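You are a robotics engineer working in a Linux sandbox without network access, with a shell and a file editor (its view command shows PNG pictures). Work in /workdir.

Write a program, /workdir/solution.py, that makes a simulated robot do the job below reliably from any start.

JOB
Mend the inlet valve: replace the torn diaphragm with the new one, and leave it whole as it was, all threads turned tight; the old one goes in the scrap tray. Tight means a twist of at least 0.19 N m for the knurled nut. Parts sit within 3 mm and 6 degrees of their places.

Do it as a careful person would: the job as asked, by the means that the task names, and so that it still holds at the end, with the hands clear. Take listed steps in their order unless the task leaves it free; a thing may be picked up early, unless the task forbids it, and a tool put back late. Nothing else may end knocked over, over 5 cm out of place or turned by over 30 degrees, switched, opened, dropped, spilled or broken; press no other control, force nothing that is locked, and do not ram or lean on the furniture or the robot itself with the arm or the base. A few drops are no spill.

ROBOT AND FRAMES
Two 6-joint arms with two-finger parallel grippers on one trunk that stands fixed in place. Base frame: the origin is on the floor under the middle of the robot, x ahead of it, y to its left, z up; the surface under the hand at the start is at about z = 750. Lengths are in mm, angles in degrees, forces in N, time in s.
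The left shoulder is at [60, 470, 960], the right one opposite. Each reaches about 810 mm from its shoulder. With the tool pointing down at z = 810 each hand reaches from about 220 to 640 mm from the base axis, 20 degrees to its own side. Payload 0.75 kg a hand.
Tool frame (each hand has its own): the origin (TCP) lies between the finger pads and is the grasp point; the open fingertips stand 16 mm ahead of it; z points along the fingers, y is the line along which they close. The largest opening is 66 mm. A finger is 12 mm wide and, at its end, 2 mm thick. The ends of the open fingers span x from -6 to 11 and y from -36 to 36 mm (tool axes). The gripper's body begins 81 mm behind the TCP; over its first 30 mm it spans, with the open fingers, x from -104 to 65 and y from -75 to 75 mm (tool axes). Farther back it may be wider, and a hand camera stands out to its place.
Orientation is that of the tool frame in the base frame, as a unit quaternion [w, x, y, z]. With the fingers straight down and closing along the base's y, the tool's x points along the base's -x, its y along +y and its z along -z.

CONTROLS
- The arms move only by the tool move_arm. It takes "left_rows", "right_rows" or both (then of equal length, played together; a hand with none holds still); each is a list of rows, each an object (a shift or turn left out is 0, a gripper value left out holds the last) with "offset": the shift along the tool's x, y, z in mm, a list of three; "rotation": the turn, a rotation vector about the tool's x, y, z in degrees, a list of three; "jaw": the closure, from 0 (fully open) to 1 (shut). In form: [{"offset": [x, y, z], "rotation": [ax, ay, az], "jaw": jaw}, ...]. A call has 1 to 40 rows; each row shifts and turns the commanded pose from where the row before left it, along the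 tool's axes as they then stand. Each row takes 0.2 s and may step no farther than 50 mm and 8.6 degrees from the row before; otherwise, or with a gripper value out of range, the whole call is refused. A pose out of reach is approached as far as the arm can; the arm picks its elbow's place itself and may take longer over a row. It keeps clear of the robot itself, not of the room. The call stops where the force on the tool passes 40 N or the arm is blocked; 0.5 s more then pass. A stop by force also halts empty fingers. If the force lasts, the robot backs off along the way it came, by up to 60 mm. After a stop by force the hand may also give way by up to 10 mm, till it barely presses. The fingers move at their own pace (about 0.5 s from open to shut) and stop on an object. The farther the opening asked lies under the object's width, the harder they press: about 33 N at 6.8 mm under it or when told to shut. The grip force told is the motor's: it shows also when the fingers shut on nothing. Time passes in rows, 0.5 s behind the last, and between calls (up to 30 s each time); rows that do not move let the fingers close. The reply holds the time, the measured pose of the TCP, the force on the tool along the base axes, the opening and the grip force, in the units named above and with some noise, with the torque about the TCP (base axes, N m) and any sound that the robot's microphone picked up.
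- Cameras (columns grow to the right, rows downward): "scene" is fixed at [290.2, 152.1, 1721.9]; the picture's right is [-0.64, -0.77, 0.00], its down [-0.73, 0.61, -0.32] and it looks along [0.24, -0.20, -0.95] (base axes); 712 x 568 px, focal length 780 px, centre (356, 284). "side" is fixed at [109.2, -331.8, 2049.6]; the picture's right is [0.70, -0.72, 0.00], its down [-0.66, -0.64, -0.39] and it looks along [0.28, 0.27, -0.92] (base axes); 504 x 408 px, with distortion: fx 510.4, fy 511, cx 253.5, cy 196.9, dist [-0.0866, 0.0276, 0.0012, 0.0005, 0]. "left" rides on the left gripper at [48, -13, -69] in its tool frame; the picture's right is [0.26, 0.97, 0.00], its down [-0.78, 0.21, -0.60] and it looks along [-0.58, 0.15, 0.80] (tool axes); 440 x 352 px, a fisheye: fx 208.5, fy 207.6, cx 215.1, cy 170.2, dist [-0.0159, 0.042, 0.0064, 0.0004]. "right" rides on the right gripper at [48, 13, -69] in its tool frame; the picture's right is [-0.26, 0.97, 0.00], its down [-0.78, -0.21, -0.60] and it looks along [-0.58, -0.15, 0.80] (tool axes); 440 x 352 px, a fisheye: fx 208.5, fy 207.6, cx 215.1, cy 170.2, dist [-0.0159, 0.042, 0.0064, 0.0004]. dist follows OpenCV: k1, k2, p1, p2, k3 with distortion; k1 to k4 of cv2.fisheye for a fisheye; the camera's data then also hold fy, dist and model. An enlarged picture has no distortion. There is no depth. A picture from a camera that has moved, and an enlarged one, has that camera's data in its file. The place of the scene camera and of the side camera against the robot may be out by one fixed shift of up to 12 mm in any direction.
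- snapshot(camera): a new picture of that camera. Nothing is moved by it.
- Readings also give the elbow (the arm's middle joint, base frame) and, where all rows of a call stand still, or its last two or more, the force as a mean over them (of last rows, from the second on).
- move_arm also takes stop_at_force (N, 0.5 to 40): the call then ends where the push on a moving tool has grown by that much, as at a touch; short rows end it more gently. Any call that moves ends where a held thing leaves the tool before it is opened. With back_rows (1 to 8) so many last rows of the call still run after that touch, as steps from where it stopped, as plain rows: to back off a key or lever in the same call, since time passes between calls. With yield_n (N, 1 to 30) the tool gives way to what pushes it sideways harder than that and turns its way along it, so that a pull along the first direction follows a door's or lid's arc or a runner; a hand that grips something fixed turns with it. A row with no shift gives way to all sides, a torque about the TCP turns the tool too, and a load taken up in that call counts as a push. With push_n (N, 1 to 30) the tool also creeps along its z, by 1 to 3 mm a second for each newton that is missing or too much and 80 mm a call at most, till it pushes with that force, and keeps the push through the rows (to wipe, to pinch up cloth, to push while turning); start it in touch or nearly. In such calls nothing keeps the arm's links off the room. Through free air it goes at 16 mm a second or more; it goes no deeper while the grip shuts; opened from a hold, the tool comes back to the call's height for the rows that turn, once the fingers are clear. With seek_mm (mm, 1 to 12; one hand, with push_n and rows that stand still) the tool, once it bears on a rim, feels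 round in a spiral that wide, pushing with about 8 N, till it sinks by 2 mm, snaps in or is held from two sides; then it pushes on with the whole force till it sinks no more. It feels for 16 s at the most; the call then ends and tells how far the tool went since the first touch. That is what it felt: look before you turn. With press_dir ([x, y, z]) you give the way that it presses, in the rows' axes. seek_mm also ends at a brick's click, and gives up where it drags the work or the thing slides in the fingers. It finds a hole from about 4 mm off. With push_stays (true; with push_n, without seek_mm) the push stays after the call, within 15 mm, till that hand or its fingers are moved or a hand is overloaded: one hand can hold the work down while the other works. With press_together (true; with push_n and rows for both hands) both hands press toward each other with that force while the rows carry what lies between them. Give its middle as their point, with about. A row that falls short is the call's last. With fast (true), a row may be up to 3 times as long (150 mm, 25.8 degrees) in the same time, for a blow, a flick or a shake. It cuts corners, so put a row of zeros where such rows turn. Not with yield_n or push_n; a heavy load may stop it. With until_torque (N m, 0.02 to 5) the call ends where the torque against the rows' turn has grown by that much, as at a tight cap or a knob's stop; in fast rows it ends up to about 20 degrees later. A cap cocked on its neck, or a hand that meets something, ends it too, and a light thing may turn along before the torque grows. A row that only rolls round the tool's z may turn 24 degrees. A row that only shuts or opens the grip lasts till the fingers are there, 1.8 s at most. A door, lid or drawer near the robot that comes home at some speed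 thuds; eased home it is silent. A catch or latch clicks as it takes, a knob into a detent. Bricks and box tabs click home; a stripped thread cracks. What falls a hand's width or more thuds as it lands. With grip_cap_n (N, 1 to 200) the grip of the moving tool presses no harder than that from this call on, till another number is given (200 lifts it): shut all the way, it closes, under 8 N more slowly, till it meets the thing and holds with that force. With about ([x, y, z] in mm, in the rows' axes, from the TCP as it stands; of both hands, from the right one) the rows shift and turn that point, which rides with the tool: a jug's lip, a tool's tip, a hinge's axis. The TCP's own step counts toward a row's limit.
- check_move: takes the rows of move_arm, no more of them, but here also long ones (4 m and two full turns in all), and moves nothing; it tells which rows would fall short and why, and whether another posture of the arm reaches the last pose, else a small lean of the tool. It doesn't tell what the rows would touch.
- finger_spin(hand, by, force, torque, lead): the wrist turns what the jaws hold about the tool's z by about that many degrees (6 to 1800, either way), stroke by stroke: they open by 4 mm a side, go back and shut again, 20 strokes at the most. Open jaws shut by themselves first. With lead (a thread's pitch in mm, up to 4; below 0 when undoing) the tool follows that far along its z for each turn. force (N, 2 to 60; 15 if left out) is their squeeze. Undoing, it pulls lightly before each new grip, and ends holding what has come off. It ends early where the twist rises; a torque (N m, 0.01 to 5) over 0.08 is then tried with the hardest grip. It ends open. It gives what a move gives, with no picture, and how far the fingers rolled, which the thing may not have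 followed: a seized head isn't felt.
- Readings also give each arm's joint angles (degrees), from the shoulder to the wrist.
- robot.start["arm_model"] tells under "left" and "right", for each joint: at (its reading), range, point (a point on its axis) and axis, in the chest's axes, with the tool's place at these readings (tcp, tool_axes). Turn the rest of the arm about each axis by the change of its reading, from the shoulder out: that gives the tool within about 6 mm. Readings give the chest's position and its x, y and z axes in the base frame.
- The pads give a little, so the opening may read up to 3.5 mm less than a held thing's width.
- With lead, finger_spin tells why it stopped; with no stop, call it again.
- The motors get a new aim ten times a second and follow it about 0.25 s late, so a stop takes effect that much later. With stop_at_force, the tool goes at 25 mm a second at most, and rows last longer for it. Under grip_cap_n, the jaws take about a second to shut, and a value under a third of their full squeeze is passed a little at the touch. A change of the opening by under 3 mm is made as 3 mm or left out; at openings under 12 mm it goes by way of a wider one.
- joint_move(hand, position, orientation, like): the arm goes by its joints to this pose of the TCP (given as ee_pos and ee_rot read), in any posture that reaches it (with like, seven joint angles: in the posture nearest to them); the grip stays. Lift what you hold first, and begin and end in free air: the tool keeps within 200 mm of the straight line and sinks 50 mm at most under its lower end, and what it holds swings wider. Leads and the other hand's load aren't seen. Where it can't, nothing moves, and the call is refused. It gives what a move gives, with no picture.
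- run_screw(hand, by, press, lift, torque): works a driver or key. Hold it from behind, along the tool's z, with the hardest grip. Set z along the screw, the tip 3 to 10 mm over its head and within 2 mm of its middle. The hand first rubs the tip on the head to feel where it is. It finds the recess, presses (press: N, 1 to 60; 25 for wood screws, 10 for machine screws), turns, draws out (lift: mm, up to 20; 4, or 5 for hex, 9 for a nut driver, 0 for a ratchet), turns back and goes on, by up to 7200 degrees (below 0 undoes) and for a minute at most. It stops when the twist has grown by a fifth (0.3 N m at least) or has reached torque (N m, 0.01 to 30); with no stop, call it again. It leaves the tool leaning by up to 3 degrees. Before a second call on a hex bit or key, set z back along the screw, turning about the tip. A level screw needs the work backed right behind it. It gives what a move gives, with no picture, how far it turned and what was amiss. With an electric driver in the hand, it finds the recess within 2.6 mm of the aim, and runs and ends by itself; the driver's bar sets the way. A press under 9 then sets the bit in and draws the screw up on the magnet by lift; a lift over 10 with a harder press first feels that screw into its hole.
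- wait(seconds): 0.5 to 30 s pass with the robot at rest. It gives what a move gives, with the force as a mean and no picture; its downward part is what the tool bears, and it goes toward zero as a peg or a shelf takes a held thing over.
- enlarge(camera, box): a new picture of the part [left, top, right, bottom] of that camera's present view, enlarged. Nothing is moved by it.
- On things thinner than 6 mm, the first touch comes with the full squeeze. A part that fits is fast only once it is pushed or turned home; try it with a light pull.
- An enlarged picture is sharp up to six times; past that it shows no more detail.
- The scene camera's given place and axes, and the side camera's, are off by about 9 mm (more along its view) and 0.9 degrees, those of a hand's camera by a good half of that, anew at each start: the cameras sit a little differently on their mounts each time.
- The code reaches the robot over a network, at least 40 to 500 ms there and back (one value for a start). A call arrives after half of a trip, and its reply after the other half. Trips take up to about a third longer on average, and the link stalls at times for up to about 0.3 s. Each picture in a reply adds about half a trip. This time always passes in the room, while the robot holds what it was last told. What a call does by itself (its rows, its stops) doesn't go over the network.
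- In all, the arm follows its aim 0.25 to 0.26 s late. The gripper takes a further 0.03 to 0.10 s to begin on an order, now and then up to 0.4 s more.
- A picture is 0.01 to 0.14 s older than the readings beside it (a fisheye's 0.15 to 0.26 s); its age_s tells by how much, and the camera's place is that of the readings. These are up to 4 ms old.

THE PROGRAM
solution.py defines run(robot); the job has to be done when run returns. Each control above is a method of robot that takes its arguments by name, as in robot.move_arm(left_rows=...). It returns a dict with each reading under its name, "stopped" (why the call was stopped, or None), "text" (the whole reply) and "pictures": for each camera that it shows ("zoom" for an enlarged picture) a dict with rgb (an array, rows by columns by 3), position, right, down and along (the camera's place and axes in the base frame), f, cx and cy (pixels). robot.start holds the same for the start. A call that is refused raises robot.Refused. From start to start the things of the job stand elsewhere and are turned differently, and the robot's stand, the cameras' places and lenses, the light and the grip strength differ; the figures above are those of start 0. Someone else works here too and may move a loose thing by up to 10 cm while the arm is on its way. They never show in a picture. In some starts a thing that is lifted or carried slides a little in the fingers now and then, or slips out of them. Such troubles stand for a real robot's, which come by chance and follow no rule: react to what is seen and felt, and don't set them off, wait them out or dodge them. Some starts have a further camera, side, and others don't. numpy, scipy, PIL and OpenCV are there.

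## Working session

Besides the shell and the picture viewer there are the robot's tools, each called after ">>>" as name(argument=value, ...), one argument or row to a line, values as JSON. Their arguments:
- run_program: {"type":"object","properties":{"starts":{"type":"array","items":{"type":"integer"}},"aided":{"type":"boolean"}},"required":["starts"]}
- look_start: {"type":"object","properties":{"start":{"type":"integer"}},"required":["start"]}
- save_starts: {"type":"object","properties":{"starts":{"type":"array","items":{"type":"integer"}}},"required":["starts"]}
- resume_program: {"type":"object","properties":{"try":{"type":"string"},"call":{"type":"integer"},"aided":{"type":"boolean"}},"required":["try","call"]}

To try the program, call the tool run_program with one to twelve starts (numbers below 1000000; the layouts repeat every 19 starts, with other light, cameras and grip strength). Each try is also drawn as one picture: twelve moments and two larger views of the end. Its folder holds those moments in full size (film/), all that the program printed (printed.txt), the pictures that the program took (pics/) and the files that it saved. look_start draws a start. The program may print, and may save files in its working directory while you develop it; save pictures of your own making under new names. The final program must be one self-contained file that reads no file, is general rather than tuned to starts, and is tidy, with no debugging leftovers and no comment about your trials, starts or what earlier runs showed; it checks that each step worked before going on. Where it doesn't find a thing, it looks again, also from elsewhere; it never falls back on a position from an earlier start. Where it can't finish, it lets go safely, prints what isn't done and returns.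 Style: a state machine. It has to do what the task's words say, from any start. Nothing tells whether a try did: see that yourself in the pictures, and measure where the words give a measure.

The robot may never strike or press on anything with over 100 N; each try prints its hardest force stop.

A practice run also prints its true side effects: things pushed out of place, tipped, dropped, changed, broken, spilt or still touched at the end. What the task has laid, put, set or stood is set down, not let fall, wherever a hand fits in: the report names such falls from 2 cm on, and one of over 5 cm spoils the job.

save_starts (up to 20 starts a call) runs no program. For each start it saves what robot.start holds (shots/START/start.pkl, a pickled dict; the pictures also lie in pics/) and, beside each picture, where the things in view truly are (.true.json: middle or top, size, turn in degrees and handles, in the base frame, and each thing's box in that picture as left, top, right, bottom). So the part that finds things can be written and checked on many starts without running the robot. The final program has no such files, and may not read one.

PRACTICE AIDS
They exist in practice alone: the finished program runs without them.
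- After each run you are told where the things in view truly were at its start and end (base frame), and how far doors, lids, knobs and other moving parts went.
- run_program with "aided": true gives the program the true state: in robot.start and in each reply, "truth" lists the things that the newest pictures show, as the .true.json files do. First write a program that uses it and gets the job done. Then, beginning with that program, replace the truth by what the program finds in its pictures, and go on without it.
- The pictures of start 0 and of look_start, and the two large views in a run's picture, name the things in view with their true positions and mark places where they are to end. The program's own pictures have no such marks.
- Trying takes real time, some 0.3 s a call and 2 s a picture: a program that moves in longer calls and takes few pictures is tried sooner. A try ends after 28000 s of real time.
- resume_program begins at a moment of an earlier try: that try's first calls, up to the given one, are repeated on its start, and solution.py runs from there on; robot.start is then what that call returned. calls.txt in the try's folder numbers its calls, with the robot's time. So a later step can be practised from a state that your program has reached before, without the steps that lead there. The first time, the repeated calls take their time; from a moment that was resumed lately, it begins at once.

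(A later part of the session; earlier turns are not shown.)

```bash
cd /workdir && cat src/g_arm.py src/h_survey.py
```

```text
# ---------------------------------------------------------------- one arm

FULL_OPENING = 66.0
DOWN = turn(y=np.pi)
# How far each joint's command leads it against friction, and how quickly its sag under weight is learnt.
FRICTION = np.radians([0.14, 0.8, 0.28, 0.22, 0.22, 0.2])
SAG_GAIN = np.array([0.1, 0.7, 0.6, 0.2, 0.2, 0.1])
STIRRED = np.radians([0.04, 0.06, 0.06, 0.1, 0.1, 0.15])
STIFFNESS = np.array([1250, 6000, 4200, 1300, 3000, 170]) / DEG   # N mm for a radian


class Arm(Eye):
    """Moves one arm in true poses: the motors' readings plus the offsets that the survey has found."""

    def __init__(self, robot, side):
        super().__init__(robot, side)
        start = robot.start
        self.sign = 1 if side == 'left' else -1
        self.chain = Chain(start['arm_model'][side], rigid(np.transpose(start['chest axes']), start['chest position']))
        self.offsets = np.zeros(6)
        self.read(start)
        self.told_mount = self.mount = inv(self.tool) @ camera_pose(self.lens)
        self.aim = self.angles.copy()
        self.aim_known = False
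        self.sag, self.friction = np.radians([0, -0.6, -0.2, 0, 0, 0]), FRICTION.copy()

    def read(self, reply):
        side = self.name
        w, x, y, z = reply[side + '_ee_rot']
        self.angles = np.radians(np.array(reply[side + '_joint angles'])[JOINTS])
        self.sharpen(rigid(Rotation.from_quat([x, y, z, w]).as_matrix(), reply[side + '_ee_pos']), 0.05 * DEG)
        self.opening = reply[side + '_opening']
        self.force = np.array(reply.get(side + '_mean force', reply[side + '_wrist_force']))
        self.moment = np.array(reply[side + '_moment'])
        return reply

    def sharpen(self, told, doubt):
        """Correct the joint angles, which are known within doubt, by a reading of the tool's pose."""
        pose, slopes, _ = self.chain.solve(self.angles)
        weights = 1 / np.array([0.1, 0.1, 0.1, 0.001, 0.001, 0.001])
        matrix = np.vstack([slopes * weights[:, None], np.eye(6) / doubt])
        wanted = np.r_[pose_gap(pose, told) * weights, np.zeros(6)]
        self.angles = self.angles + np.linalg.lstsq(matrix, wanted, rcond=None)[0]

    @property
    def tool(self):
        return self.chain.pose(self.angles + self.offsets)

    @property
    def camera(self):
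        return self.tool @ self.mount

    def angles_for(self, pose):
        """The readings at which the tool truly has this pose."""
        angles = self.chain.angles(pose)
        if angles is None:
            raise Trouble(f'a pose is out of the {self.name} arm\'s reach')
        angles -= self.offsets
        return np.r_[angles[:5], wrap(angles[5])]

    def reaches(self, pose, elbow=24.0, roll=165.0):
        """Whether the arm can take a pose in its usual posture, with its elbow bent and its wrist rolled within these degrees."""
        angles = self.chain.angles(pose)
        if angles is None:
            return False
        angles = wrap(angles - self.offsets) / DEG
        return np.all(angles > [-165, -98, elbow, -100, 20, -roll]) and np.all(angles < [165, 66, 165, 100, 121, roll])

    def eased(self, pose):
        """The pose, with the fingers leant outward as far as it takes to keep the elbow bent."""
        axis = unit(np.cross(pose[:3, 3] - self.chain.shoulder, [0, 0, 1]))
        for lean in np.arange(0, 45, 3) * DEG:
            leant = rigid(turn(*axis * lean)[:3, :3] @ pose[:3, :3], pose[:3, 3])
            if self.reaches(leant, 30, 181):
                return leant
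        return pose

    def rolled(self, pose, roll):
        """The pose, turned about the tool's axis till the last joint reads roll."""
        return self.chain.pose(np.r_[self.angles_for(pose)[:5], roll] + self.offsets)

    def play(self, aims, jaw=None, free=True, **options):
        """Command a list of joint angles, one row each. Gives the reason for a stop, or None."""
        if np.any(np.array(aims) < self.chain.range[:, 0]) or np.any(np.array(aims) > self.chain.range[:, 1]):
            raise Trouble(f'a pose is beyond the {self.name} arm\'s joints')
        before, trend = self.angles, aims[-1] - ([self.aim] + list(aims))[max(len(aims) - 4, 0)]
        for first in range(0, len(aims), 40):
            batch = [self.aim] + list(aims[first:first + 40])
            poses = [self.chain.pose(aim) for aim in batch]
            steps = [to_vector(inv(a) @ b) for a, b in zip(poses, poses[1:])]
            steps = [np.r_[np.zeros(5), self.chain.roll_way * (b[5] - a[5])] if np.array_equal(a[:5], b[:5]) else step
                     for a, b, step in zip(batch, batch[1:], steps)]
            rows = [{'offset': step[:3].tolist(), 'rotation': np.degrees(step[3:]).tolist()} for step in steps]
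            if jaw is not None:
                rows[0]['jaw'] = float(np.clip(1 - jaw / FULL_OPENING, 0, 1))
            reply = self.read(self.robot.move_arm(**{self.name + '_rows': rows}, **options))
            self.aim = batch[-1].copy()
            if reply['stopped']:
                self.lose_aim()
                if 'left the tool' in reply['stopped']:
                    raise Trouble(f'something has slipped out of the {self.name} hand')
                return reply['stopped']
        if free and self.aim_known:
            self.learn(self.angles - before, trend)
        return None

    def learn(self, went, trend):
        """A joint that has just moved in free air shows the lead it needs; one that stuck shows a bound."""
        way = np.sign(went)
        moved = (np.abs(went) > STIRRED) & (went * trend > 0)
        load = self.aim - self.angles - self.sag
        error = np.where(moved, load - way * self.friction, load - np.clip(load, -self.friction, self.friction))
        self.sag = self.sag + SAG_GAIN * error
        self.friction = np.clip(self.friction + 0.12 * error * np.where(moved, way, np.sign(load)), 0.5 * FRICTION, 1.8 * FRICTION)

    def lose_aim(self):
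        """After a stop the command lies near the tool, but it is not told where."""
        self.aim, self.aim_known = self.angles.copy(), False

    def fix_aim(self):
        """Rows add up small errors. In free air, make the command known again by giving it outright."""
        pose = self.chain.pose(self.aim)
        x, y, z, w = Rotation.from_matrix(pose[:3, :3]).as_quat()
        try:
            self.read(self.robot.joint_move(hand=self.name, position=pose[:3, 3].tolist(), orientation=[w, x, y, z],
                                            like=np.insert(np.degrees(self.aim), 2, 0.0).tolist()))
            self.aim_known = True
        except self.robot.Refused:
            pass

    def open_to(self, opening, **options):
        return self.play([self.aim], jaw=opening, free=False, **options)

    def roll_to(self, angle, pace=23.5, **options):
        """Turn the last joint alone."""
        count = max(1, int(np.ceil(abs(angle - self.aim[5]) / (pace * DEG))))
        return self.play([np.r_[self.aim[:5], a] for a in np.linspace(self.aim[5], angle, count + 1)[1:]], free=False, **options)

    def line(self, end, pace=20.0, swing=6.0):
        """Joint angles along the straight way from the present command to the command end."""
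        start, goal = self.chain.pose(self.aim), self.chain.pose(end)
        gap = pose_gap(start, goal)
        count = int(max(1, np.ceil(np.linalg.norm(gap[:3]) / pace), np.ceil(np.linalg.norm(gap[3:]) / (swing * DEG))))
        aims = []
        for part in np.arange(1, count) / count:
            near = self.aim + part * (end - self.aim)
            pose = rigid(turn(*gap[3:] * part)[:3, :3] @ start[:3, :3], start[:3, 3] + gap[:3] * part)
            found = self.chain.angles(pose, near)
            aims.append(near if found is None else found)
        return aims + [end]

    def swing_to(self, end, jaw=None, pace=35.0):
        """Go by the joints to the command end, easing in and out and not dipping on the way."""
        start = self.aim
        poses = [self.chain.pose(start + part * (end - start)) for part in np.linspace(0, 1, 9)]
        gaps = np.array([pose_gap(a, b) for a, b in zip(poses, poses[1:])])
        need = max(np.linalg.norm(gaps[:, :3], axis=1).max() / pace, np.linalg.norm(gaps[:, 3:], axis=1).max() / (7.5 * DEG))
        speeds = np.r_[0.35, 0.7, np.ones(max(int(np.ceil(8 * need - 2.1)), 0)), 0.7, 0.35]
        aims = []
        for part in np.cumsum(speeds) / speeds.sum():
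            aim = start + part * (end - start)
            pose = self.chain.pose(aim)
            dip = poses[0][2, 3] + part * (poses[-1][2, 3] - poses[0][2, 3]) - pose[2, 3]
            raised = self.chain.angles(shift(z=dip) @ pose, aim) if dip > 1 else None
            aims.append(aim if raised is None else raised)
        return self.play(aims, jaw)

    def lead(self, goal):
        """The command that brings each joint to goal against its friction and its sag."""
        way = goal - self.angles
        held = np.clip(self.aim - goal - self.sag, -0.5 * self.friction, 0.5 * self.friction)
        return goal + self.sag + np.where(np.abs(way) > STIRRED, np.sign(way) * self.friction, held)

    def step_to(self, pose, pace=20.0, jaw=None, **options):
        """Go straight to a true pose."""
        return self.play(self.line(self.lead(self.angles_for(pose)), pace), jaw, **options)

    def travel(self, pose, jaw=None):
        """Go through free air to a true pose."""
        goal = self.angles_for(pose)
        self.fix_aim()
        stop = self.swing_to(self.lead(goal), jaw)
        if stop:
            raise Trouble(f'the {self.name} arm was stopped on its way: {stop}')

    def rise(self, height, pace=12.0):
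        """Go straight up to a height."""
        pose = self.tool
        if height > pose[2, 3] + 1:
            self.step_to(self.eased(shift(z=height - pose[2, 3]) @ pose), pace)

    def relax(self):
        """Stay, without pressing on anything."""
        self.play(self.line(self.angles + self.sag, 8.0, 3.0), free=False)

    def settle(self, pose, across=0.7, height=1.5, tries=11):
        """The joints stick and slip, so step towards a pose again and again. Gives the gap that is left."""
        for number in range(tries):
            gap = pose_gap(self.tool, pose) / max(0.7 + 0.12 * number, 1)
            if np.hypot(*gap[:2]) < across and abs(gap[2]) < height and np.linalg.norm(gap[3:]) < 1.5 * DEG:
                break
            if self.step_to(pose, 8.0):
                break
        return pose_gap(self.tool, pose)[:3]

    def swung(self, angles, height):
        """The joint angles with the shoulder alone turned till the tool is at a height."""
        angles = angles.copy()
        for _ in range(2):
            pose, slopes, _ = self.chain.solve(angles + self.offsets)
            angles[1] += (height - pose[2, 3]) / slopes[2, 1]
        return angles

    def poise(self, pose, gap, across, tries=9):
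        """Hover over a pose where a dip of the shoulder alone will lead to it."""
        hover = self.swung(self.angles_for(pose), pose[2, 3] + gap)
        for number in range(tries):
            miss = pose_gap(self.chain.pose(self.swung(self.angles, pose[2, 3]) + self.offsets), pose)
            level = abs(self.tool[2, 3] - pose[2, 3] - gap) < 0.5 * gap
            if level and np.hypot(*miss[:2]) < across * (1 + 0.1 * number) and np.linalg.norm(miss[3:]) < 1.5 * DEG:
                break
            if self.play(self.line(self.lead(hover), 8.0)):
                break

    def dip(self, height):
        """Go down a few millimetres by the shoulder alone, which keeps the other joints from slipping."""
        start, end = self.angles + self.sag, self.swung(self.angles, height) + self.sag
        lead = np.sign(end - start) * self.friction
        self.play([start] + list(np.linspace(start + 0.6 * lead, end + lead, 5)), free=False)
        if self.tool[2, 3] > height + 1.5 and self.aim_known:
            self.play(list(np.linspace(self.aim, self.aim + self.swung(self.angles, height) - self.angles, 4)[1:]), free=False)

    def sink(self, pose, stride=9.0, lag=5.0):
        """Go down to a pose in strides, but no farther than where something bears the tool. Gives the height left."""
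        above = self.tool[2, 3] - pose[2, 3]
        for height in np.linspace(above, 0, max(int(np.ceil(above / stride)), 1) + 1)[1:]:
            stop = self.step_to(shift(z=height) @ pose, 4.0, free=False)
            if stop or self.tool[2, 3] - pose[2, 3] - height > lag:
                break
        return self.tool[2, 3] - pose[2, 3]

    def shove(self, force, lever, twist):
        """Push with a force (N) that acts at lever from the TCP, and turn by twist about the upright."""
        slopes = self.chain.solve(self.angles + self.offsets)[1]
        way = np.linalg.solve(slopes, np.r_[unit(force[:2]), np.zeros(4)])
        bend = slopes.T @ np.r_[force, 0, 0, np.cross(lever, force)[2]] / STIFFNESS
        end = self.angles + self.sag + np.clip(way / (0.05 * DEG), -1, 1) * self.friction + bend
        end += np.linalg.solve(slopes, np.r_[np.zeros(5), twist])
        return self.play(self.line(end, 6.0, 2.0), free=False)

    def note_pose(self, picture):
        self.sharpen(camera_pose(picture) @ inv(self.told_mount), 0.15 * DEG)

    def own_parts(self):
        return [(finger_solids(max(self.opening, 0.0)), inv(self.mount))]


# ---------------------------------------------------------------- calibration

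def adjoint(pose):
    """Carries a small motion from the frame of pose to the frame that pose is given in."""
    rot, (x, y, z) = pose[:3, :3], pose[:3, 3]
    return np.block([[rot, np.array([[0, -z, y], [z, 0, -x], [-y, x, 0]]) @ rot], [np.zeros((3, 3)), rot]])


class Survey:
    """A Kalman filter over the valve's pose and each arm's joint offsets and camera mount."""

    OFFSETS = np.radians([0.6, 0.6, 0.6, 3.0, 3.0, 3.0])
    WANDER = np.radians([0.05, 0.03, 0.03, 0.04, 0.04, 0.04])

    def __init__(self, arms):
        self.arms = arms
        self.valve = None
        self.cover = np.zeros((6 + 12 * len(arms),) * 2)
        for arm in arms:
            joints, mount = self.slots(arm)
            self.cover[joints, joints] = np.diag(self.OFFSETS ** 2)
            self.cover[mount, mount] = spread(3, 3, 4, 0.5, 0.5, 0.5)

    def slots(self, arm):
        first = 6 + 12 * self.arms.index(arm)
        return slice(first, first + 6), slice(first + 6, first + 12)

    def place_valve(self, pose, doubt):
        self.valve = pose
        self.cover[:6], self.cover[:, :6] = 0, 0
        self.cover[:6, :6] = doubt

    def slopes(self, arm, pose):
        """How a thing at pose seems to move in the camera, in its own axes, with the arm's unknowns."""
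        tool, jacobian, _ = arm.chain.solve(arm.angles + arm.offsets)
        joints, mount = self.slots(arm)
        slopes = np.zeros((6, len(self.cover)))
        slopes[:, joints] = -adjoint(inv(pose) @ shift(*tool[:3, 3])) @ jacobian
        slopes[:, mount] = -adjoint(inv(pose) @ tool @ arm.mount)
        return slopes

    def valve_slopes(self, arm):
        slopes = self.slopes(arm, self.valve)
        slopes[:, :6] = np.eye(6)
        return slopes

    def doubt(self, slopes):
        return slopes @ self.cover @ slopes.T

    def wander(self, arm):
        joints = self.slots(arm)[0]
        self.cover[joints, joints] += np.diag(self.WANDER ** 2)

    def jolt(self, reach=1.5, twist=1.0):
        """The valve stands loose and may have slid on the board."""
        self.cover[:6, :6] += spread(reach, reach, 0, 0, 0, twist)

    def update(self, slopes, miss, noise):
        gain = self.cover @ slopes.T @ np.linalg.inv(self.doubt(slopes) + noise)
        step = gain @ miss
        keep = np.eye(len(step)) - gain @ slopes
        self.cover = keep @ self.cover @ keep.T + gain @ noise @ gain.T
        if self.valve is not None:
            self.valve = self.valve @ from_vector(step[:6])
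        for arm in self.arms:
            joints, mount = self.slots(arm)
            arm.offsets = arm.offsets + step[joints]
            arm.mount = arm.mount @ from_vector(step[mount])

    def slide_valve(self, pose, reach, twist):
        """The valve has been slid over the board to about this pose."""
        slid = inv(self.valve) @ pose
        self.valve = self.valve @ upright(*slid[:2, 3], 0, yaw_of(slid))
        self.jolt(reach, twist)

    def saw_valve(self, arm, fit):
        noise = np.linalg.inv(fit.info + 1e-6 * np.eye(6)) + spread(0.1, 0.1, 0.1, 0.04, 0.04, 0.04)
        miss = to_vector(inv(self.valve) @ arm.camera @ fit.pose)
        doubt = self.doubt(self.valve_slopes(arm)) + noise + spread(0.5, 0.5, 0.5, 0.3, 0.3, 0.3)
        if np.any(np.square(miss / 4)[[0, 1, 5]] > np.diag(doubt)[[0, 1, 5]]):
            self.slide_valve(arm.camera @ fit.pose, np.hypot(*miss[:2]) + 2, abs(miss[5]) / DEG + 1)
            miss = to_vector(inv(self.valve) @ arm.camera @ fit.pose)
        curve = np.linalg.norm(miss[3:]) * np.linalg.norm(miss[:3])
        self.update(self.valve_slopes(arm), miss, noise + spread(curve, curve, curve, *[curve / 4] * 3))

    def mount_slopes(self, arm):
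        slopes = np.zeros((6, len(self.cover)))
        slopes[:, self.slots(arm)[1]] = -adjoint(arm.mount)
        return slopes

    def saw_fingers(self, arm, fit):
        noise = np.linalg.inv(fit.info + 1e-6 * np.eye(6)) + spread(0.15, 0.15, 0.15, 0.3, 0.3, 0.3)
        self.update(self.mount_slopes(arm), to_vector(arm.mount @ fit.pose), noise)
```

```bash
cd /workdir && cat src/i_bench.py src/j_ground.py
```

```text
# ---------------------------------------------------------------- what lies where

class Part:
    """A loose thing. It rides on its host (the survey's valve, an arm's camera, another part or None) at local."""

    def __init__(self, name, solids, seat=None, entry=0.0, grasp=0.0, opening=0, width=0.0, yaws=None, squeeze=200, thread=0.0, tilts=()):
        self.name, self.solids = name, solids
        self.seat = seat                            # its pose on what it belongs on
        self.entry = entry                          # how high over its seat it meets its guides
        self.grasp = grasp                          # the TCP's height over its foot
        self.opening, self.width = opening, width   # the jaws' opening before and in the grip
        self.yaws = yaws                            # the hand's turns on it in degrees; None for a round part
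        self.squeeze = squeeze                      # the cap on the grip's force
        self.thread = thread                        # how high over its seat it comes off its thread
        self.holders = []                           # the hosts on which it has a seat
        self.host, self.local = None, np.eye(4)
        self.origin = None                          # its host and its pose on that before it was lifted or lost
        self.lost = True
        self.seated = True                          # only then does it count as a piece of its host's model
        self.radius = radius_of(solids)
        self.middle = (corners_of(solids).min(0) + corners_of(solids).max(0)) / 2
        self.swing = 180 if solids is COIL else 90 if yaws else 0   # the turns that tell its poses apart
        rests = [resting(solids, np.radians(tilt)) for tilt in ((0, 0), *tilts)]
        self.rests = [shift(*-apply(rest, self.middle)[:2]) @ rest for rest in rests]   # upright, and toppled by its tilts

    def sits_on(self, host):
        return self.host is host and self.seated

    def judge_seat(self):
        """Whether it was seen in its seat or on its thread. If so it is taken to lie just there, as there is little play."""
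        miss = inv(self.seat) @ self.local
        height = np.clip(miss[2, 3], 0, self.thread)
        self.seated = (np.hypot(*miss[:2, 3]) < 3.2 and abs(miss[2, 3] - height) < 2.6 and lean_of(miss) < 5.5 * DEG
                       and (not self.yaws or abs(yaw_of(miss)) < 4.5 * DEG))
        if self.seated:
            self.local = self.seat @ upright(0, 0, height, yaw_of(miss))
        return self.seated


class Guess:
    """A way in which a lost part may lie, and how that has fared in the views so far."""

    def __init__(self, solids, gone, pose, doubt):
        self.solids, self.gone = solids, gone   # the part with what may still ride on it, and the rider that would be missing
        self.pose, self.doubt = pose, doubt
        self.merit, self.sightings = 0, 0

    def test(self, eye, scenery):
        fit = fit_model(eye.view, self.solids, inv(eye.camera) @ self.pose, self.doubt, scenery)
        if not self.sightings:
            fit = max(fit, fit_model(eye.view, self.solids, fit.pose, self.doubt / 2, scenery), key=lambda f: f.count)
        self.merit += fit.count - fit.missed
        if fit.share > 0.45 and fit.count > 25:
            self.sightings += 1
            self.pose = eye.camera @ fit.pose
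            self.doubt = np.linalg.inv(fit.info / 4 + np.linalg.inv(self.doubt)) + spread(1.5, 1.5, 1.5, 1, 1, 1)


class Bench:
    """The valve, its parts and the things round it, and the looks that keep their poses up to date."""

    def __init__(self, survey):
        self.survey = survey
        self.board = None
        self.tray = Part('scrap tray', TRAY, yaws=(0, 180))
        self.nuts = [Part('knurled nut', NUT, shift(x, 0, 102.3), 11.7, 20.2, 38, 23.8, thread=THREAD, tilts=[(0, 90), (0, 180)])
                     for x in (-STUD, STUD)]
        self.yoke = Part('yoke', YOKE, shift(z=94.5), 19.5, 18.4, 46, 28.8, (0, 180))
        self.coil = Part('coil', COIL, shift(z=65), 39, 31, 54, 40, (45, 135), tilts=[(20, 88), (20, -88), (0, 180)])
        self.bonnet = Part('bonnet', BONNET, shift(z=42), 72, 53, 36, 19, (0, 180), tilts=[(105, 0), (0, 125)])
        self.spring = Part('spring', SPRING, shift(z=26.5), 7, 19, 26, 10.9, tilts=[(0, 90)])
        self.plunger = Part('plunger', PLUNGER, shift(z=13.6), 8, 27, 26, 10.4, tilts=[(0, 90)])
        self.old, self.new = (Part(name, diaphragm_solids(stuff), shift(z=30.4), 10.4, 28, 30, 16, squeeze=16, tilts=[(0, 119)])
                              for name, stuff in (('torn diaphragm', 'brown'), ('new diaphragm', 'blue')))
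        self.upper = self.nuts + [self.yoke, self.coil, self.bonnet]
        self.parts = self.upper + [self.spring, self.plunger, self.old, self.new, self.tray]
        for part in self.upper + [self.old, self.new]:
            part.holders = [survey]
        self.plunger.holders, self.spring.holders = [self.old, self.new], [self.plunger]
        for part in self.upper + [self.spring, self.plunger, self.old]:
            part.host, part.local, part.lost = part.holders[0], part.seat, False

    @property
    def level(self):
        """The height of the board's top."""
        return self.survey.valve[2, 3]

    def frame(self, host):
        if host is None:
            return np.eye(4)
        if isinstance(host, Part):
            return self.pose(host)
        return host.camera if isinstance(host, Arm) else host.valve

    def pose(self, part):
        return self.frame(part.host) @ part.local

    def hand_over(self, part, host, pose=None):
        part.host, part.local = host, inv(self.frame(host)) @ (self.pose(part) if pose is None else pose)

    def held_by(self, arm):
        return next((part for part in self.parts if part.host is arm), None)

    def bearer(self, host):
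        """What bears a pile of parts in the end: the survey's valve, an arm or None."""
        return self.bearer(host.host) if isinstance(host, Part) else host

    def lying(self):
        """The known things that lie about on the board and the table."""
        return [part for part in self.parts if part.host is None and not part.lost]

    def missing(self, host):
        return isinstance(host, Part) and (host.lost or self.missing(host.host))

    def body(self):
        """The bare valve. While the bonnet is off, its recess shows the colour of the diaphragm in it."""
        inside = [part for part in (self.old, self.new) if part.host is self.survey and self.bonnet.host is not self.survey]
        return BODY + [disc(part.solids[0].stuff, 19.55, 40.8) for part in inside]

    def model(self, thing):
        """The solids of a part or of the valve with what rides on it, and the list of all that they stand for."""
        if thing is self.survey:
            solids, riders = self.body(), [part for part in self.upper if part.host is thing]
        else:
            solids, riders = thing.solids, [part for part in self.parts if part.host is thing and thing is not self.tray]
        members = [thing]
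        for rider in (part for part in riders if part.seated):
            more, within = self.model(rider)
            solids, members = solids + [solid.moved(rider.local) for solid in more], members + within
        return solids, members

    def things(self, without=()):
        """All that is known but some things, as a scene."""
        valve = self.survey.valve
        things = [(TABLE, shift(z=TABLE_TOP if valve is None else self.level - BOARD_THICKNESS))]
        if self.board is not None:
            things.append((BOARD, self.board))
        if valve is not None:
            things += [(TRAY_FLOOR if part is self.tray else part.solids, self.pose(part))
                       for part in self.parts if not self.missing(part) and part not in without]
            things += [] if self.survey in without else [(self.body(), valve)]
        return things

    def scenery(self, eye, without=()):
        """The same as a camera is to see it."""
        return eye.own_parts() + [(solids, inv(eye.camera) @ pose) for solids, pose in self.things(without)]

    def standing(self):
        """The scene without what the hands carry."""
        return self.things([part for part in self.parts if isinstance(self.bearer(part), Arm)])

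    def meets(self, start, rays):
        """The heights at which rays from a point meet what stands about, and the stuffs there."""
        rays = unit(np.array(rays))
        far, stuff = cast([(solids, shift(*-start) @ pose) for solids, pose in self.standing()], rays)
        return np.maximum(start[2] + far * rays[:, 2], self.level - BOARD_THICKNESS), stuff

    def support(self, place):
        """The height of what would bear a small thing at a place."""
        rays = [(x, y, -1000) for x in (-7, 0, 7) for y in (-7, 0, 7)]
        return np.median(self.meets(np.r_[place[:2], self.level + 1000], rays)[0])

    def fit(self, eye, thing, pose, doubt, new_view=True):
        """Fit a thing's model, from a pose with the covariance doubt, to an enlarged view."""
        solids, members = self.model(thing)
        in_camera = inv(eye.camera) @ pose
        if new_view:
            sway = 2.5 * np.sqrt(doubt[0, 0]) * eye.lens['f'] / np.linalg.norm(in_camera[:3, 3])
            eye.zoom(apply(pose, corners_of(solids)), 8 + min(sway, 30))
        others = self.scenery(eye, members)
        if thing is self.survey and self.board is None:
            others.append((BOARD, in_camera))
        guess = in_camera if self.bearer(thing) is eye else inv(eye.camera) @ pose
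        fit = fit_model(eye.view, solids, guess, doubt, others)
        for _ in range(2):
            if fit.share > 0.85 or doubt[0, 0] < 16:
                break
            fit = max(fit, fit_model(eye.view, solids, fit.pose, doubt / 4, others), key=lambda f: f.share)
        return fit

    def see_valve(self, arm):
        """Fit the valve to a new picture. Tells whether it was found; glare may blot out much of it."""
        survey = self.survey
        survey.wander(arm)
        doubt = 1.5 * survey.doubt(survey.valve_slopes(arm)) + spread(0.7, 0.7, 0.7, 0.3, 0.3, 0.3)
        fit = self.fit(arm, survey, survey.valve, doubt)
        if fit.share < 0.7:
            fit = max(fit, self.fit(arm, survey, survey.valve, doubt + spread(6, 6, 0, 0, 0, 5), False), key=lambda f: f.share)
        miss = pose_gap(survey.valve, arm.camera @ fit.pose)
        expected = np.linalg.norm(miss[:3]) < 2.5 and np.linalg.norm(miss[3:]) < 1.5 * DEG
        if fit.share > (0.35 if expected else 0.6) and fit.count > (30 if expected else 50):
            survey.saw_valve(arm, fit)
            return True
        return False

    def see_part(self, eye, part, doubt, least=0.42, new_view=True):
        """Fit a part to a picture; doubt is the covariance of its present pose. Tells whether it was found."""
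        fit = self.fit(eye, part, self.pose(part), doubt, new_view)
        if fit.share > least and fit.count > 25:
            self.hand_over(part, part.host, eye.camera @ fit.pose)
            return True
        return False

    def see_fingers(self, arm):
        """Tie the camera's mount to the fingers that it sees."""
        arm.zoom(apply(arm.tool, [[x, y * (arm.opening / 2 + 8), z] for x in (-15, 20) for y in (-1, 1) for z in (22, -15)]))
        doubt = 1.5 * self.survey.doubt(self.survey.mount_slopes(arm)) + spread(0.5, 0.5, 0.5, 0.2, 0.2, 0.2)
        fit = fit_model(arm.view, finger_solids(arm.opening, fit=True), inv(arm.mount), doubt, self.scenery(arm)[1:])
        if fit.share > 0.6:
            self.survey.saw_fingers(arm, fit)

    def search_valve(self, eye, around, reach, swing):
        """Search a camera's whole picture for the valve, within reach (mm) and swing (degrees) of the pose around."""
        best = Fit(np.eye(4))
        for number, (_, pose) in enumerate(eye.snapshot().likely_poses(self.model(self.survey)[0], around, reach, swing)):
            fit = self.fit(eye, self.survey, pose, spread(6, 6, 4, 2.5, 2.5, 7))
            best = fit if fit.share > best.share and fit.count > 100 else best
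            if best.share > 0.8 and (swing < 180 or number > 0):
                break
        return best if best.share > 0.6 else None

    # ---- lost parts

    def lose(self, part):
        if not part.lost and not isinstance(part.host, Arm):
            part.origin = part.host, part.local
        self.hand_over(part, None)
        part.lost = True

    def seats_near(self, part, place):
        seats = [self.frame(host) @ part.seat for host in part.holders if not self.missing(host)]
        return [seat for seat in seats if apart(seat[:3, 3], place) < 30]

    def matches(self, snapshot, part, rest, place, reach):
        """The scores and poses of what looks like a part in one of its rests, level with a place and within reach of it."""
        solids, swing = [solid.moved(rest) for solid in part.solids], part.swing if abs(rest[2, 2]) > 0.99 else 180
        return [(score, pose @ rest) for score, pose in snapshot.likely_poses(solids, shift(*place), reach, swing, 3)]

    def suspects(self, snapshot, part, rest, place, reach):
        """The scores and places of those matches that no known thing of the same stuff accounts for."""
        eye = snapshot.camera[:3, 3]
        for score, pose in self.matches(snapshot, part, rest, np.r_[place[:2], self.level], reach):
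            ray = apply(pose, part.middle) - eye
            (height,), (stuff,) = self.meets(eye, [ray])
            if STUFF_NAMES[stuff] != part.solids[0].stuff:
                yield score, eye + ray * (1 + (height - self.level) / ray[2])

    def piles(self, part):
        """The models of a part alone and with more and more of what rode on it, each with the first rider that it lacks."""
        rider = next((other for other in self.parts if other.host is part), None)
        more = self.piles(rider) if rider else []
        return [(part.solids, rider)] + [(part.solids + [solid.moved(rider.local) for solid in solids], gone) for solids, gone in more]

    def guesses(self, snapshot, part, place):
        """The ways in which a part may lie near a place: as the picture suggests, or in the guides of a seat."""
        levels = {max(round(self.support(place) - self.level), 0), 0}
        matches = [match for rest in part.rests for level in levels
                   for match in self.matches(snapshot, part, rest, np.r_[place[:2], self.level + level - 3], 40)]
        poses = []
        for _, pose in sorted(matches, key=lambda match: -match[0])[:8]:
            pivot = adjoint(inv(pose) @ shift(*apply(pose, part.middle)))
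            poses.append((pose, pivot @ spread(4, 4, 5, 7, 7, 7) @ pivot.T))
        for seat in self.seats_near(part, place):
            seat = seat @ turn(z=yaw_of(inv(seat) @ part.local))
            poses += [(shift(z=height) @ seat, spread(1.5, 1.5, 3, 4, 4, 6)) for height in np.linspace(0, part.entry, 3)]
        piles = self.piles(part)
        return [Guess(*pile, pose, doubt) for pose, doubt in poses for pile in (piles if lean_of(pose) < 1 else piles[:1])]

    def accept(self, part, guess):
        """Note where a lost part has been found, and on what."""
        pose = guess.pose
        if part.swing == 90 and abs(yaw_of(inv(part.local) @ pose)) > np.pi / 2:
            pose = pose @ turn(z=np.pi)
        part.local, part.lost = pose, False
        for host in part.holders:
            miss = inv(self.frame(host) @ part.seat) @ pose
            if np.hypot(*miss[:2, 3]) < 5 and -5 < miss[2, 3] < part.entry - 2 and lean_of(miss) < 20 * DEG:
                self.hand_over(part, host)
                part.judge_seat()
        if part is self.old and outside(self.tray.local, TRAY_HALF, apply(pose, part.middle)) < -15:
            self.hand_over(part, self.tray)
        if guess.gone:
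            self.lose(guess.gone)


# ---------------------------------------------------------------- the free places

CELL = 4.0
XS, YS = np.arange(120, 800, CELL), np.arange(-560, 560, CELL)
PLACES = np.dstack(np.meshgrid(XS, YS, indexing='ij'))
NUT_REACH = 566.0   # how far from a shoulder the fingers still point straight down on a nut with ease
FINGER_ROOM = 36.0


def outside(pose, half, points):
    """How far level points lie outside a rectangle; below zero inside it."""
    local = (np.asarray(points)[..., :2] - pose[:2, 3]) @ levelled(pose)[:2, :2]
    gaps = np.abs(local) - half
    return np.linalg.norm(np.maximum(gaps, 0), axis=-1) + np.minimum(gaps.max(-1), 0)


def floor_at(bench, places):
    """The height of the board or the table."""
    return bench.level - BOARD_THICKNESS * (outside(bench.board, BOARD_HALF, places) > 0)


def studs_of(valve):
    return apply(valve, [[x, 0, STUD_TOP] for x in (-STUD, STUD)])


def farther_stud(valve, arm):
    return apart(studs_of(valve), arm.chain.shoulder).max()


def find_board(snapshots, valve):
    """The board's pose, from the patch round the valve that is yellower than the table."""
    wood = np.zeros(PLACES.shape[:2], bool)
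    near = apart(PLACES, valve[:3, 3]) < 350
    for snapshot in snapshots:
        seen = snapshot.layer(snapshot.features(1.0), XS, YS, valve[2, 3])
        bright = seen[..., 0] > np.percentile(seen[near, 0], 85) - 1.8
        yellow = np.uint8(np.clip(100 + 25 * seen[..., 2], 0, 255))
        split = cv2.threshold(yellow[bright & near], 0, 255, cv2.THRESH_OTSU)[0]
        wood |= bright & (yellow > split)
    wood = cv2.morphologyEx(np.uint8(wood), cv2.MORPH_OPEN, np.ones((7, 7)))
    labels = cv2.connectedComponents(cv2.morphologyEx(wood, cv2.MORPH_CLOSE, np.ones((7, 7))))[1]
    counts = np.bincount(labels[near], minlength=2)[1:]
    patch = PLACES[labels == 1 + np.argmax(counts)]
    if len(patch) * CELL ** 2 < 2 * np.prod(BOARD_HALF):
        raise Trouble('the board is not in sight')
    middle, (length, width), angle = cv2.minAreaRect(np.float32(patch))
    pose = upright(*middle, valve[2, 3], (angle + 90 * (length < width)) * DEG)

    def misfit(trial):
        gaps = outside(trial, BOARD_HALF, PLACES[rim])
        return np.sum(np.where(wood[rim] > 0, 1, -1) * np.tanh(gaps / CELL))

    rim = np.abs(outside(pose, BOARD_HALF, PLACES)) < 40
    for size in (8, 8, 8, 4, 4, 2, 2, 1):
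        steps = [upright(size * x, size * y, 0, size * yaw / 300) for x, y, yaw in np.mgrid[-1:2, -1:2, -1:2].reshape(3, -1).T]
        pose = min((pose @ step for step in steps), key=misfit)
    return pose


class Ground:
    """Where the table and the board were seen bare, and how much level room there is round each place."""

    def __init__(self, bench, snapshots):
        self.bench = bench
        gaps = outside(bench.board, BOARD_HALF, PLACES)
        self.room = np.zeros(gaps.shape)
        for surface, height in ((gaps < 0, bench.level), (gaps > 0, bench.level - BOARD_THICKNESS)):
            bare = np.zeros(gaps.shape, bool)
            for snapshot in snapshots:
                seen = snapshot.layer(snapshot.features(1.0), XS, YS, height)
                plain = surface & (seen[..., 3] < 0.3 * EDGE_WEIGHT) & (seen[..., 0] > np.percentile(seen[gaps < 0, 0], 85) - 1.8)
                if np.sum(plain & (gaps < 80)) > 200:
                    usual = np.median(seen[plain & (gaps < 80)], axis=0)
                    bare |= plain & np.all(np.abs(seen - usual)[..., :3] < [1.1, 0.8, 0.8], axis=2)
            self.room = np.maximum(self.room, CELL * cv2.distanceTransform(np.pad(np.uint8(bare), 1), cv2.DIST_L2, 5)[1:-1, 1:-1])
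        self.spots = {}

    def is_open(self, place):
        """Whether a place lies on or by the bare surfaces, rather than among what else stands on the table."""
        return apart(PLACES[self.room > 20], place).min(initial=np.inf) < 90 or outside(self.bench.board, BOARD_HALF, place) < 10

    def reserve(self, part, arms, valves):
        """Choose a place for a part that the arms reach, clear of the valve at each of some poses."""
        bench = self.bench
        own = max(part.radius, FINGER_ROOM)
        others = [(other.radius, other.local[:3, 3]) for other in bench.lying() if other is not part]
        others += [(other.radius, spot[:3, 3]) for other, spot in self.spots.items() if other is not part]
        lack = 4 * np.maximum(part.radius + 10 - self.room, 0)
        cost = 0.5 * np.maximum(part.radius + 30 - self.room, 0) + 0.1 * apart(PLACES, valves[0][:3, 3])
        for radius, place in others:
            lack += np.maximum(own + max(radius, FINGER_ROOM) + 8 - apart(PLACES, place), 0)
        for arm in arms:
            reach = apart(PLACES, arm.chain.shoulder)
            lack += np.maximum(reach - 560, 0) + np.maximum(250 - reach, 0)
            cost += 0.3 * np.maximum(np.abs(reach - 410) - 70, 0)
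        for stud in np.vstack([studs_of(valve) for valve in valves]):
            lack += np.maximum(part.radius + 80 - apart(PLACES, stud), 0)
            cost += np.maximum(145 - apart(PLACES, stud), 0)
        best = np.unravel_index(np.argmin(cost + 10 * lack), cost.shape)
        if lack[best] > 25:
            raise Trouble(f'there is no free place for the {part.name}')
        self.spots[part] = shift(*PLACES[best], floor_at(bench, PLACES[best]))
        return self.spots[part]

    def slide_for(self, arm):
        """The pose nearest to the valve's own at which an arm reaches both nuts and nothing is in the way."""
        bench, valve = self.bench, self.bench.survey.valve
        rim = apply(valve, [[x, y, 0] for x in np.linspace(-76, 76, 9) for y in np.linspace(-48, 48, 7)])[:, :2]
        slides = np.mgrid[-130:131:5, -130:131:5].reshape(2, -1).T
        reach = apart(studs_of(valve)[:, :2] + slides[:, None], arm.chain.shoulder).max(1)
        cost = np.linalg.norm(slides, axis=1) + 3 * np.maximum(reach - NUT_REACH, 0) + 20 * np.maximum(reach - NUT_REACH - 10, 0)
        outward = unit((valve[:3, 3] - arm.chain.shoulder)[:2])
        cost += 2 * np.maximum(np.abs(slides @ [-outward[1], outward[0]]) - 0.15 * np.abs(slides @ outward) - 3, 0)
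        cost += 3 * np.maximum(outside(bench.board, BOARD_HALF, rim + slides[:, None]).max(1) - 8, 0)
        for part in bench.lying():
            half = TRAY_HALF if part is bench.tray else np.full(2, 0.85 * part.radius)
            gaps = np.min([outside(part.local, half, rim + share * slides[:, None]) for share in (0.4, 0.7, 1)], axis=(0, 2))
            wanted = min(10, outside(part.local, half, rim).min())
            cost += np.minimum(10 * np.maximum(wanted - gaps, 0), 60 if part is bench.new else np.inf)
        if farther_stud(valve, arm) < NUT_REACH + 6:
            return valve
        return shift(*slides[np.argmin(cost)]) @ valve
```

```bash
cd /workdir && sed -n 1,330p src/k_hand.py
```

```text
# ---------------------------------------------------------------- handling the parts

CLEAR = 146.0   # height over the board at which a fingertip or a carried part passes over the valve
# The hand's outline in the tool's frame: x from and to, half the width, and the z that it comes down to.
HAND_BOXES = [(-104, 65, 75, -81), (25, 75, 36, -52)]
# Where the tries at a seat are aimed, along the tool's x and y.
AIMS = [(0, 0), (0, 0), (0.9, 0), (-0.9, 0), (0, 0.9), (0, -0.9), (1.7, 0), (-1.7, 0), (0, 0), (0, 0)]
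# Viewpoints: the tool's lean, the way that it leans and its roll (degrees), and the camera's distance.
SURVEY_VIEWS = [(0, 0, -45, 230), (25, 0, 0, 220), (18, 70, 60, 220), (18, -70, -70, 220),
                (0, 0, 140, 200), (0, 0, -140, 200), (10, 0, 90, 200)]
SEARCH_ROLLS = (0, 100, -100)
ANY_TURN = np.arange(0, 360, 30) * DEG
PINCH = 12.0   # how far ahead of the TCP the fingertips hold a part
MOST_LEAN = 39 * DEG   # beyond this the hand's body comes down as far as the fingertips
STROKE = 160 * DEG   # the wrist rolls a nut from this far on one side to as far on the other
SIDE_PUSH = 6.0   # the most, in N, that the soft waist is asked for; more would wind it up like a spring
SNUG, TIGHT = 0.11, 0.28   # readings of the twist in N m; the wrist's own friction is in them


def body_gap(points):
    """How near some points, given in the tool's frame, come to the hand's body."""
    x, y, z = points.T
    return min(np.linalg.norm(np.maximum([low - x, x - high, np.abs(y) - half, z - depth], 0), axis=0).min()
               for low, high, half, depth in HAND_BOXES)


class Hand:
    """What one arm does with the valve and its parts."""

    def __init__(self, arm, bench):
        self.arm, self.bench, self.survey = arm, bench, bench.survey
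        self.gripped = None      # the load's pose in the camera's frame as it was gripped
        self.gripped_at = None   # the tool's height at that moment

    # ---- getting about

    def cruising_height(self):
        part = self.bench.held_by(self.arm)
        level = TABLE_TOP + BOARD_THICKNESS if self.survey.valve is None else self.bench.level
        return level + CLEAR + max(16.4, part.grasp if part else 0)

    def go(self, pose, jaw=None):
        """Rise clear of everything, and go to a pose in free air."""
        self.arm.rise(self.cruising_height(), 20.0)
        self.arm.travel(self.arm.eased(pose), jaw)

    def go_over(self, pose, jaw=None):
        self.go(shift(z=max(self.cruising_height() - pose[2, 3], 0)) @ pose, jaw)

    def park(self):
        place = np.array([330, 430 * self.arm.sign, 1000])
        if np.linalg.norm(self.arm.tool[:3, 3] - place) > 60:
            self.go(shift(*place) @ DOWN)

    def face(self, target, lean, way, roll, distance):
        """Bring the camera to look at a point, leaning farther out where the reach calls for it."""
        arm = self.arm
        outward = np.arctan2(*(target - arm.chain.shoulder)[1::-1])
        for more in range(0, 65, 5):
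            x, y = (lean * DEG * f(outward + way * DEG) + more * DEG * f(outward) for f in (np.cos, np.sin))
            rot = (turn(y, -x) @ turn(z=outward + roll * DEG) @ DOWN)[:3, :3]
            sight, offset = rot @ [-0.34, 0, 0.94], rot @ arm.mount[:3, 3]
            back = max(distance, (self.cruising_height() + 3 - target[2] + offset[2]) / max(-sight[2], 0.3))
            pose = rigid(rot, target - back * sight - offset)
            if arm.reaches(pose, 33):
                return self.go_over(pose, None if self.bench.held_by(arm) else FULL_OPENING)
        raise Trouble(f'the {arm.name} arm gets no view of a place')

    def clearance(self, tool, valve=None):
        """How far the hand's body stays from the studs."""
        return body_gap(apply(inv(tool) @ shift(z=8), studs_of(self.survey.valve if valve is None else valve)))

    def crowding(self, tool, opening):
        """How awkwardly near the open hand comes to anything; infinite where it would touch."""
        rings = np.vstack([np.linspace(*finger.corners.reshape(2, 4, 3), 11) for finger in finger_solids(opening)])
        fingers = np.vstack([rings, (rings + np.roll(rings, 1, axis=1)) / 2]).reshape(-1, 3)
        body = [(x, y, depth) for low, high, half, depth in HAND_BOXES for x in (low, high) for y in (-half, 0, half)]
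        margins = np.r_[np.zeros(len(fingers)), np.full(len(body), 7)]
        gap = np.inf
        for solids, pose in self.bench.standing():
            points = apply(inv(pose) @ tool, np.vstack([fingers, body]))
            gap = min(gap, body_gap(apply(inv(tool) @ pose, corners_of(solids))) - 7, *((solid.gaps(points) - margins).min() for solid in solids))
        return np.inf if gap < 0 else 0.7 * max(4 - gap, 0)

    def effort(self, tool):
        """How awkward a pose of the tool is."""
        if not self.arm.reaches(tool, 18):
            return np.inf
        angles = self.arm.angles_for(tool)
        return abs(angles[5]) + 0.3 * max(20 - self.clearance(tool), 0) + 10 * max(35 * DEG - angles[2], 0) + 5 * lean_of(tool @ DOWN)

    def handiest(self, choices, cost):
        costs = [cost(choice) for choice in choices]
        if np.isinf(min(costs)):
            raise Trouble(f'the {self.arm.name} arm does not reach far enough')
        return choices[int(np.argmin(costs))]

    # ---- looking

    def find_valve(self, swing=45):
        """Search for the valve round where it was thought to be, from one side after another."""
        for roll in SEARCH_ROLLS:
            self.face(apply(self.survey.valve, [0, 0, 50]), 0, 0, roll, 320)
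            fit = self.bench.search_valve(self.arm, self.survey.valve, 150, swing)
            if fit:
                return self.survey.saw_valve(self.arm, fit)
            swing = max(swing, 85)
        raise Trouble('the valve is not to be found')

    def calibrate(self):
        """Learn the arm's errors by looking at the valve from all round, and at the fingers."""
        seen = 0
        for view in SURVEY_VIEWS:
            self.face(apply(self.survey.valve, [0, 0, 60]), *view)
            if self.bench.see_valve(self.arm):
                seen += 1
            else:
                self.find_valve()
        if seen < 4:
            raise Trouble(f'the {self.arm.name} camera does not see the valve well')
        for opening in (24, 46):
            self.arm.open_to(opening)
            self.bench.see_fingers(self.arm)

    def scan(self, place):
        """Pictures of a place and what is round it, from several sides."""
        snapshots = []
        for roll in SEARCH_ROLLS:
            self.face(np.r_[place[:2], self.bench.level], 0, 0, roll, 320)
            snapshots.append(self.arm.snapshot())
        return snapshots

    def examine(self, part, place):
        """Look closely, from several sides, whether a lost part lies at a place and how. Tells whether it was found."""
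        arm, bench = self.arm, self.bench
        guesses = []
        for roll in SEARCH_ROLLS:
            self.face(place, 0, 0, roll, 200)
            guesses = guesses or bench.guesses(arm.snapshot(), part, place)
            if guesses:
                arm.zoom(np.vstack([apply(guess.pose, corners_of(guess.solids)) for guess in guesses]), 10)
            for guess in guesses:
                guess.test(arm, bench.scenery(arm))
            guesses = guesses if any(guess.sightings for guess in guesses) else []
        guesses = [guess for guess in guesses if guess.sightings > 1]
        if guesses:
            bench.accept(part, max(guesses, key=lambda guess: guess.merit))
        return not part.lost

    def look(self, part, reach=2.0, lean=0.5):
        """Fit a part that is not in a hand; reach (mm) and lean (degrees) tell how unsure its pose is."""
        return self.bench.see_part(self.arm, part, spread(reach, reach, min(reach, 1.5), lean, lean, 2 * reach if part.yaws else 0.1))

    def look_at(self, thing, reach):
        """Bring the pose of the valve, or of a pile of parts that lies about, up to date."""
        while isinstance(thing, Part) and thing.host is not None:
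            thing = thing.host
        if thing is self.survey:
            if not self.bench.see_valve(self.arm):
                raise Trouble('the valve is not where it was')
        elif not (self.bench.see_part(self.arm, thing, spread(reach, reach, 1.5, reach / 2, reach / 2, reach if thing.yaws else 0.1), 0.6)
                  or self.look(thing, 8.0, 3.0)):
            raise Trouble(f'the {thing.name} is not where it was', thing)

    def look_at_load(self, part):
        """Find how a part lies in the fingers. It is taken to lie as it was gripped unless it has clearly slid."""
        for scale in (1, 4):
            part.local = self.gripped
            pivot = adjoint(inv(self.bench.pose(part)) @ self.arm.tool @ shift(x=2, z=12))
            doubt = pivot @ spread(0.8 * scale, 0.5, 0.5 * scale, 0.7, 1.5 * scale, 1.5 if part.yaws else 0.1) @ pivot.T
            found = self.bench.see_part(self.arm, part, doubt, 0.4, new_view=scale == 1)
            slid = to_vector(inv(self.gripped) @ part.local)
            if found and (scale > 1 or slid @ np.linalg.solve(doubt, slid) < 12):
                self.gripped = self.gripped if scale == 1 else part.local
                return
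        part.local = self.gripped

    def holds(self, part):
        return abs(self.arm.opening - part.width) < (3.6 if part.squeeze < 20 else 2.6)

    def check_load(self, part):
        if not self.holds(part):
            raise Trouble(f'the {part.name} has slipped out of the fingers', part)
        self.look_at_load(part)

    def spring_shows(self):
        """Whether the latest view shows the spring on top of the plunger: copper is much redder than steel."""
        view, pose = self.arm.view, inv(self.arm.camera) @ self.bench.pose(self.bench.plunger)
        facing = pose @ turn(z=np.arctan2(*inv(pose)[1::-1, 3]))
        patch = np.array([[5, y, z] for y in (-1.5, 0, 1.5) for z in np.arange(-4, 4, 0.5)])
        steel, copper = (np.median(log_colour(view.colours(view.project(apply(facing @ shift(z=height), patch))[None]))[..., 1])
                         for height in (20, 33))
        return copper - steel > 0.3

    def check_plunger(self):
        """A plunger that slips may leave its spring between the fingertips."""
        arm, bench = self.arm, self.bench
        if bench.spring.host is not bench.plunger or self.spring_shows():
            return
        bench.plunger.host, bench.plunger.local = bench.plunger.origin
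        fit = max((bench.fit(arm, bench.spring, arm.tool @ shift(1.5, 0, depth) @ DOWN, spread(1, 0.7, 2, 2, 3, 0.1))
                   for depth in range(5, 28, 3)), key=lambda fit: fit.share * fit.count)
        if fit.share > 0.4:
            bench.spring.host, bench.spring.local = arm, fit.pose
            self.gripped, bench.spring.origin = fit.pose, (bench.plunger, bench.spring.seat)
            raise Trouble('the spring came up without the plunger')
        bench.plunger.host, bench.plunger.local = arm, self.gripped

    # ---- moving parts

    def turns(self, part, host, tool):
        """The turns about a round part's axis that may be given to the tool. In the valve it keeps in line with the studs."""
        if self.bench.bearer(host) is not self.survey or part in self.bench.nuts:
            return ANY_TURN
        return yaw_of(self.survey.valve) - yaw_of(tool @ DOWN) + (np.array([0, 180]) - 15 * self.arm.sign) * DEG

    def grasp_on(self, part, yaw=0.0, lean=0.0):
        """The tool's pose in the part's frame. The pads' middle lies a little towards the camera."""
        aside = 0 if part in self.bench.nuts and not lean else 1.5 + 1.5 * abs(np.sin(lean))
        return upright(0, 0, part.grasp - PINCH, yaw) @ turn(y=-lean) @ DOWN @ shift(-aside, 0, -PINCH)

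    def grasps(self, part):
        """The grips that take a part straight from its top."""
        tool = self.bench.pose(part) @ self.grasp_on(part)
        return [self.grasp_on(part, yaw) for yaw in (np.radians(part.yaws) if part.yaws else self.turns(part, part.host, tool))]

    def hindrance(self, part, grasp):
        """The crowding at a grip on a part that lies about. A part that was seen near the floor is taken to lie on it."""
        if part.host is not None:
            return 0
        hover = lowest(part.solids, part.local) - floor_at(self.bench, part.local[:3, 3])
        return self.crowding(shift(z=-hover if hover < 5 else 0) @ part.local @ grasp, part.opening)

    def best_pinch(self, part):
        """The cost of the best grip on a part, however it lies, and that grip. It has to lean towards a toppled part's top."""
        pose, choices, best = self.bench.pose(part), [], (np.inf, None)
        floor, level = lowest(part.solids, pose), np.arctan2(pose[2, 1], pose[2, 0])
        yaws = np.radians(part.yaws) if part is self.bench.yoke else level + np.arange(0, 360, 15) * DEG
        fingers = finger_solids(part.width)
        for yaw, lean in itertools.product(yaws, np.arange(-165, 166, 3) * DEG):
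            tool = pose @ self.grasp_on(part, yaw, lean)
            if lean_of(tool @ DOWN) < MOST_LEAN + 2 * DEG:
                tool = shift(z=max(floor + 1.8 - lowest(fingers, tool), 0)) @ tool
                choices.append((abs(lean) + 20 * max(abs(lean) - MOST_LEAN, 0), tool))
        for cost, tool in sorted(choices, key=lambda choice: choice[0]):
            if cost < best[0]:
                cost += self.effort(tool)
            if cost < best[0]:
                best = min(best, (cost + self.hindrance(part, inv(pose) @ tool), inv(pose) @ tool), key=lambda choice: choice[0])
        return best

    def has_at_hand(self, part, valve=None):
        """Whether a part stands upright on the board or the table, where the hand gets straight down on it."""
        pose = self.bench.pose(part)
        return lean_of(pose) < 6 * DEG and pose[2, 3] < self.bench.level + 8 and any(
            self.arm.reaches(levelled(pose) @ grasp, 34) and self.clearance(levelled(pose) @ grasp, valve) > 12
            and np.isfinite(self.hindrance(part, grasp)) for grasp in self.grasps(part))

    def tool_for(self, part, pose):
        """The tool's pose that gives the held part a pose."""
        return pose @ inv(self.arm.mount @ part.local)

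    def pick(self, part, grasp=None):
        """Grip a part, straight from its top unless another grip is given, and lift it clear."""
        arm, bench = self.arm, self.bench
        if part.host is arm:
            return
        if grasp is None:
            stands = [bench.pose(part)] + ([self.survey.valve @ part.seat] if part.yaws else [])
            grasp = self.handiest(self.grasps(part), lambda grasp: self.hindrance(part, grasp) + sum(self.effort(pose @ grasp) for pose in stands))
        self.go_over(bench.pose(part) @ grasp @ shift(z=-52), part.opening)
        for back, reach in ((52, 3.0), (24, 1.5)):
            arm.step_to(arm.eased(bench.pose(part) @ grasp @ shift(z=-back)))
            self.look_at(part, reach)
        if np.linalg.norm(arm.settle(bench.pose(part) @ grasp, 0.9, 1.5)) > 3.5:
            raise Trouble(f'the hand does not get down to the {part.name}', part)
        arm.open_to(0, grip_cap_n=part.squeeze if part.squeeze > 20 or bench.plunger.host is part else 5)
        if not self.holds(part):
            raise Trouble(f'the grip on the {part.name} is {arm.opening} mm wide', part)
        self.take(part)
        arm.rise(arm.tool[2, 3] + 8, 2.0)
        self.lift(part)

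    def take(self, part):
        """Note that a gripped part goes with the hand from now on."""
        arm, bench = self.arm, self.bench
        in_tool = inv(arm.tool) @ bench.pose(part)
        in_tool[1, 3] = 0
        part.origin, self.gripped_at = (part.host, part.local), arm.tool[2, 3]
        bench.hand_over(part, arm, arm.tool @ in_tool)
        self.gripped = part.local
        self.survey.jolt(0.7, 0.5)

    def lift(self, part):
        """Lift a gripped part out of its guides, and check that it has come along."""
        if self.holds(part):
            self.arm.rise(self.gripped_at + 14 + (0 if part.origin[0] is None else part.entry), 6.0)
        self.check_load(part)

    def let_go(self, part, host):
        """Open the fingers round a part that is borne, and draw them off it."""
        arm = self.arm
        arm.relax()
        self.bench.hand_over(part, host)
        arm.open_to(part.opening)
        arm.rise(arm.tool[2, 3] + 26, 6.0)

    def set_down(self, part, spot, host=None):
        """Set the held part on a spot, which is given in the frame of host, as upright as the hand's lean allows."""
        arm, bench = self.arm, self.bench

        def tilt():
            back = self.tool_for(part, np.eye(4)) @ DOWN
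            return unit(np.cross(back[:3, 2], [0, 0, 1])) * max(lean_of(back) - MOST_LEAN, 0)

        def tool(yaw):
            return self.tool_for(part, levelled(bench.frame(host) @ spot) @ turn(z=yaw) @ resting(part.solids, tilt()))

        yaw = self.handiest(ANY_TURN, lambda yaw: self.effort(tool(yaw)) + min(self.crowding(shift(z=6) @ tool(yaw), part.opening), 10))
        self.go_over(tool(yaw))
        if host is not None:
            self.look_at(host, 4.0)
        arm.step_to(arm.eased(shift(z=30) @ tool(yaw)))
        self.check_load(part)
        arm.settle(shift(z=10) @ tool(yaw), 2.0, 2.5, 3)
        for depth in (4, 8, 12):
            if arm.sink(shift(z=-depth) @ tool(yaw)) > 2.3:
                break
```

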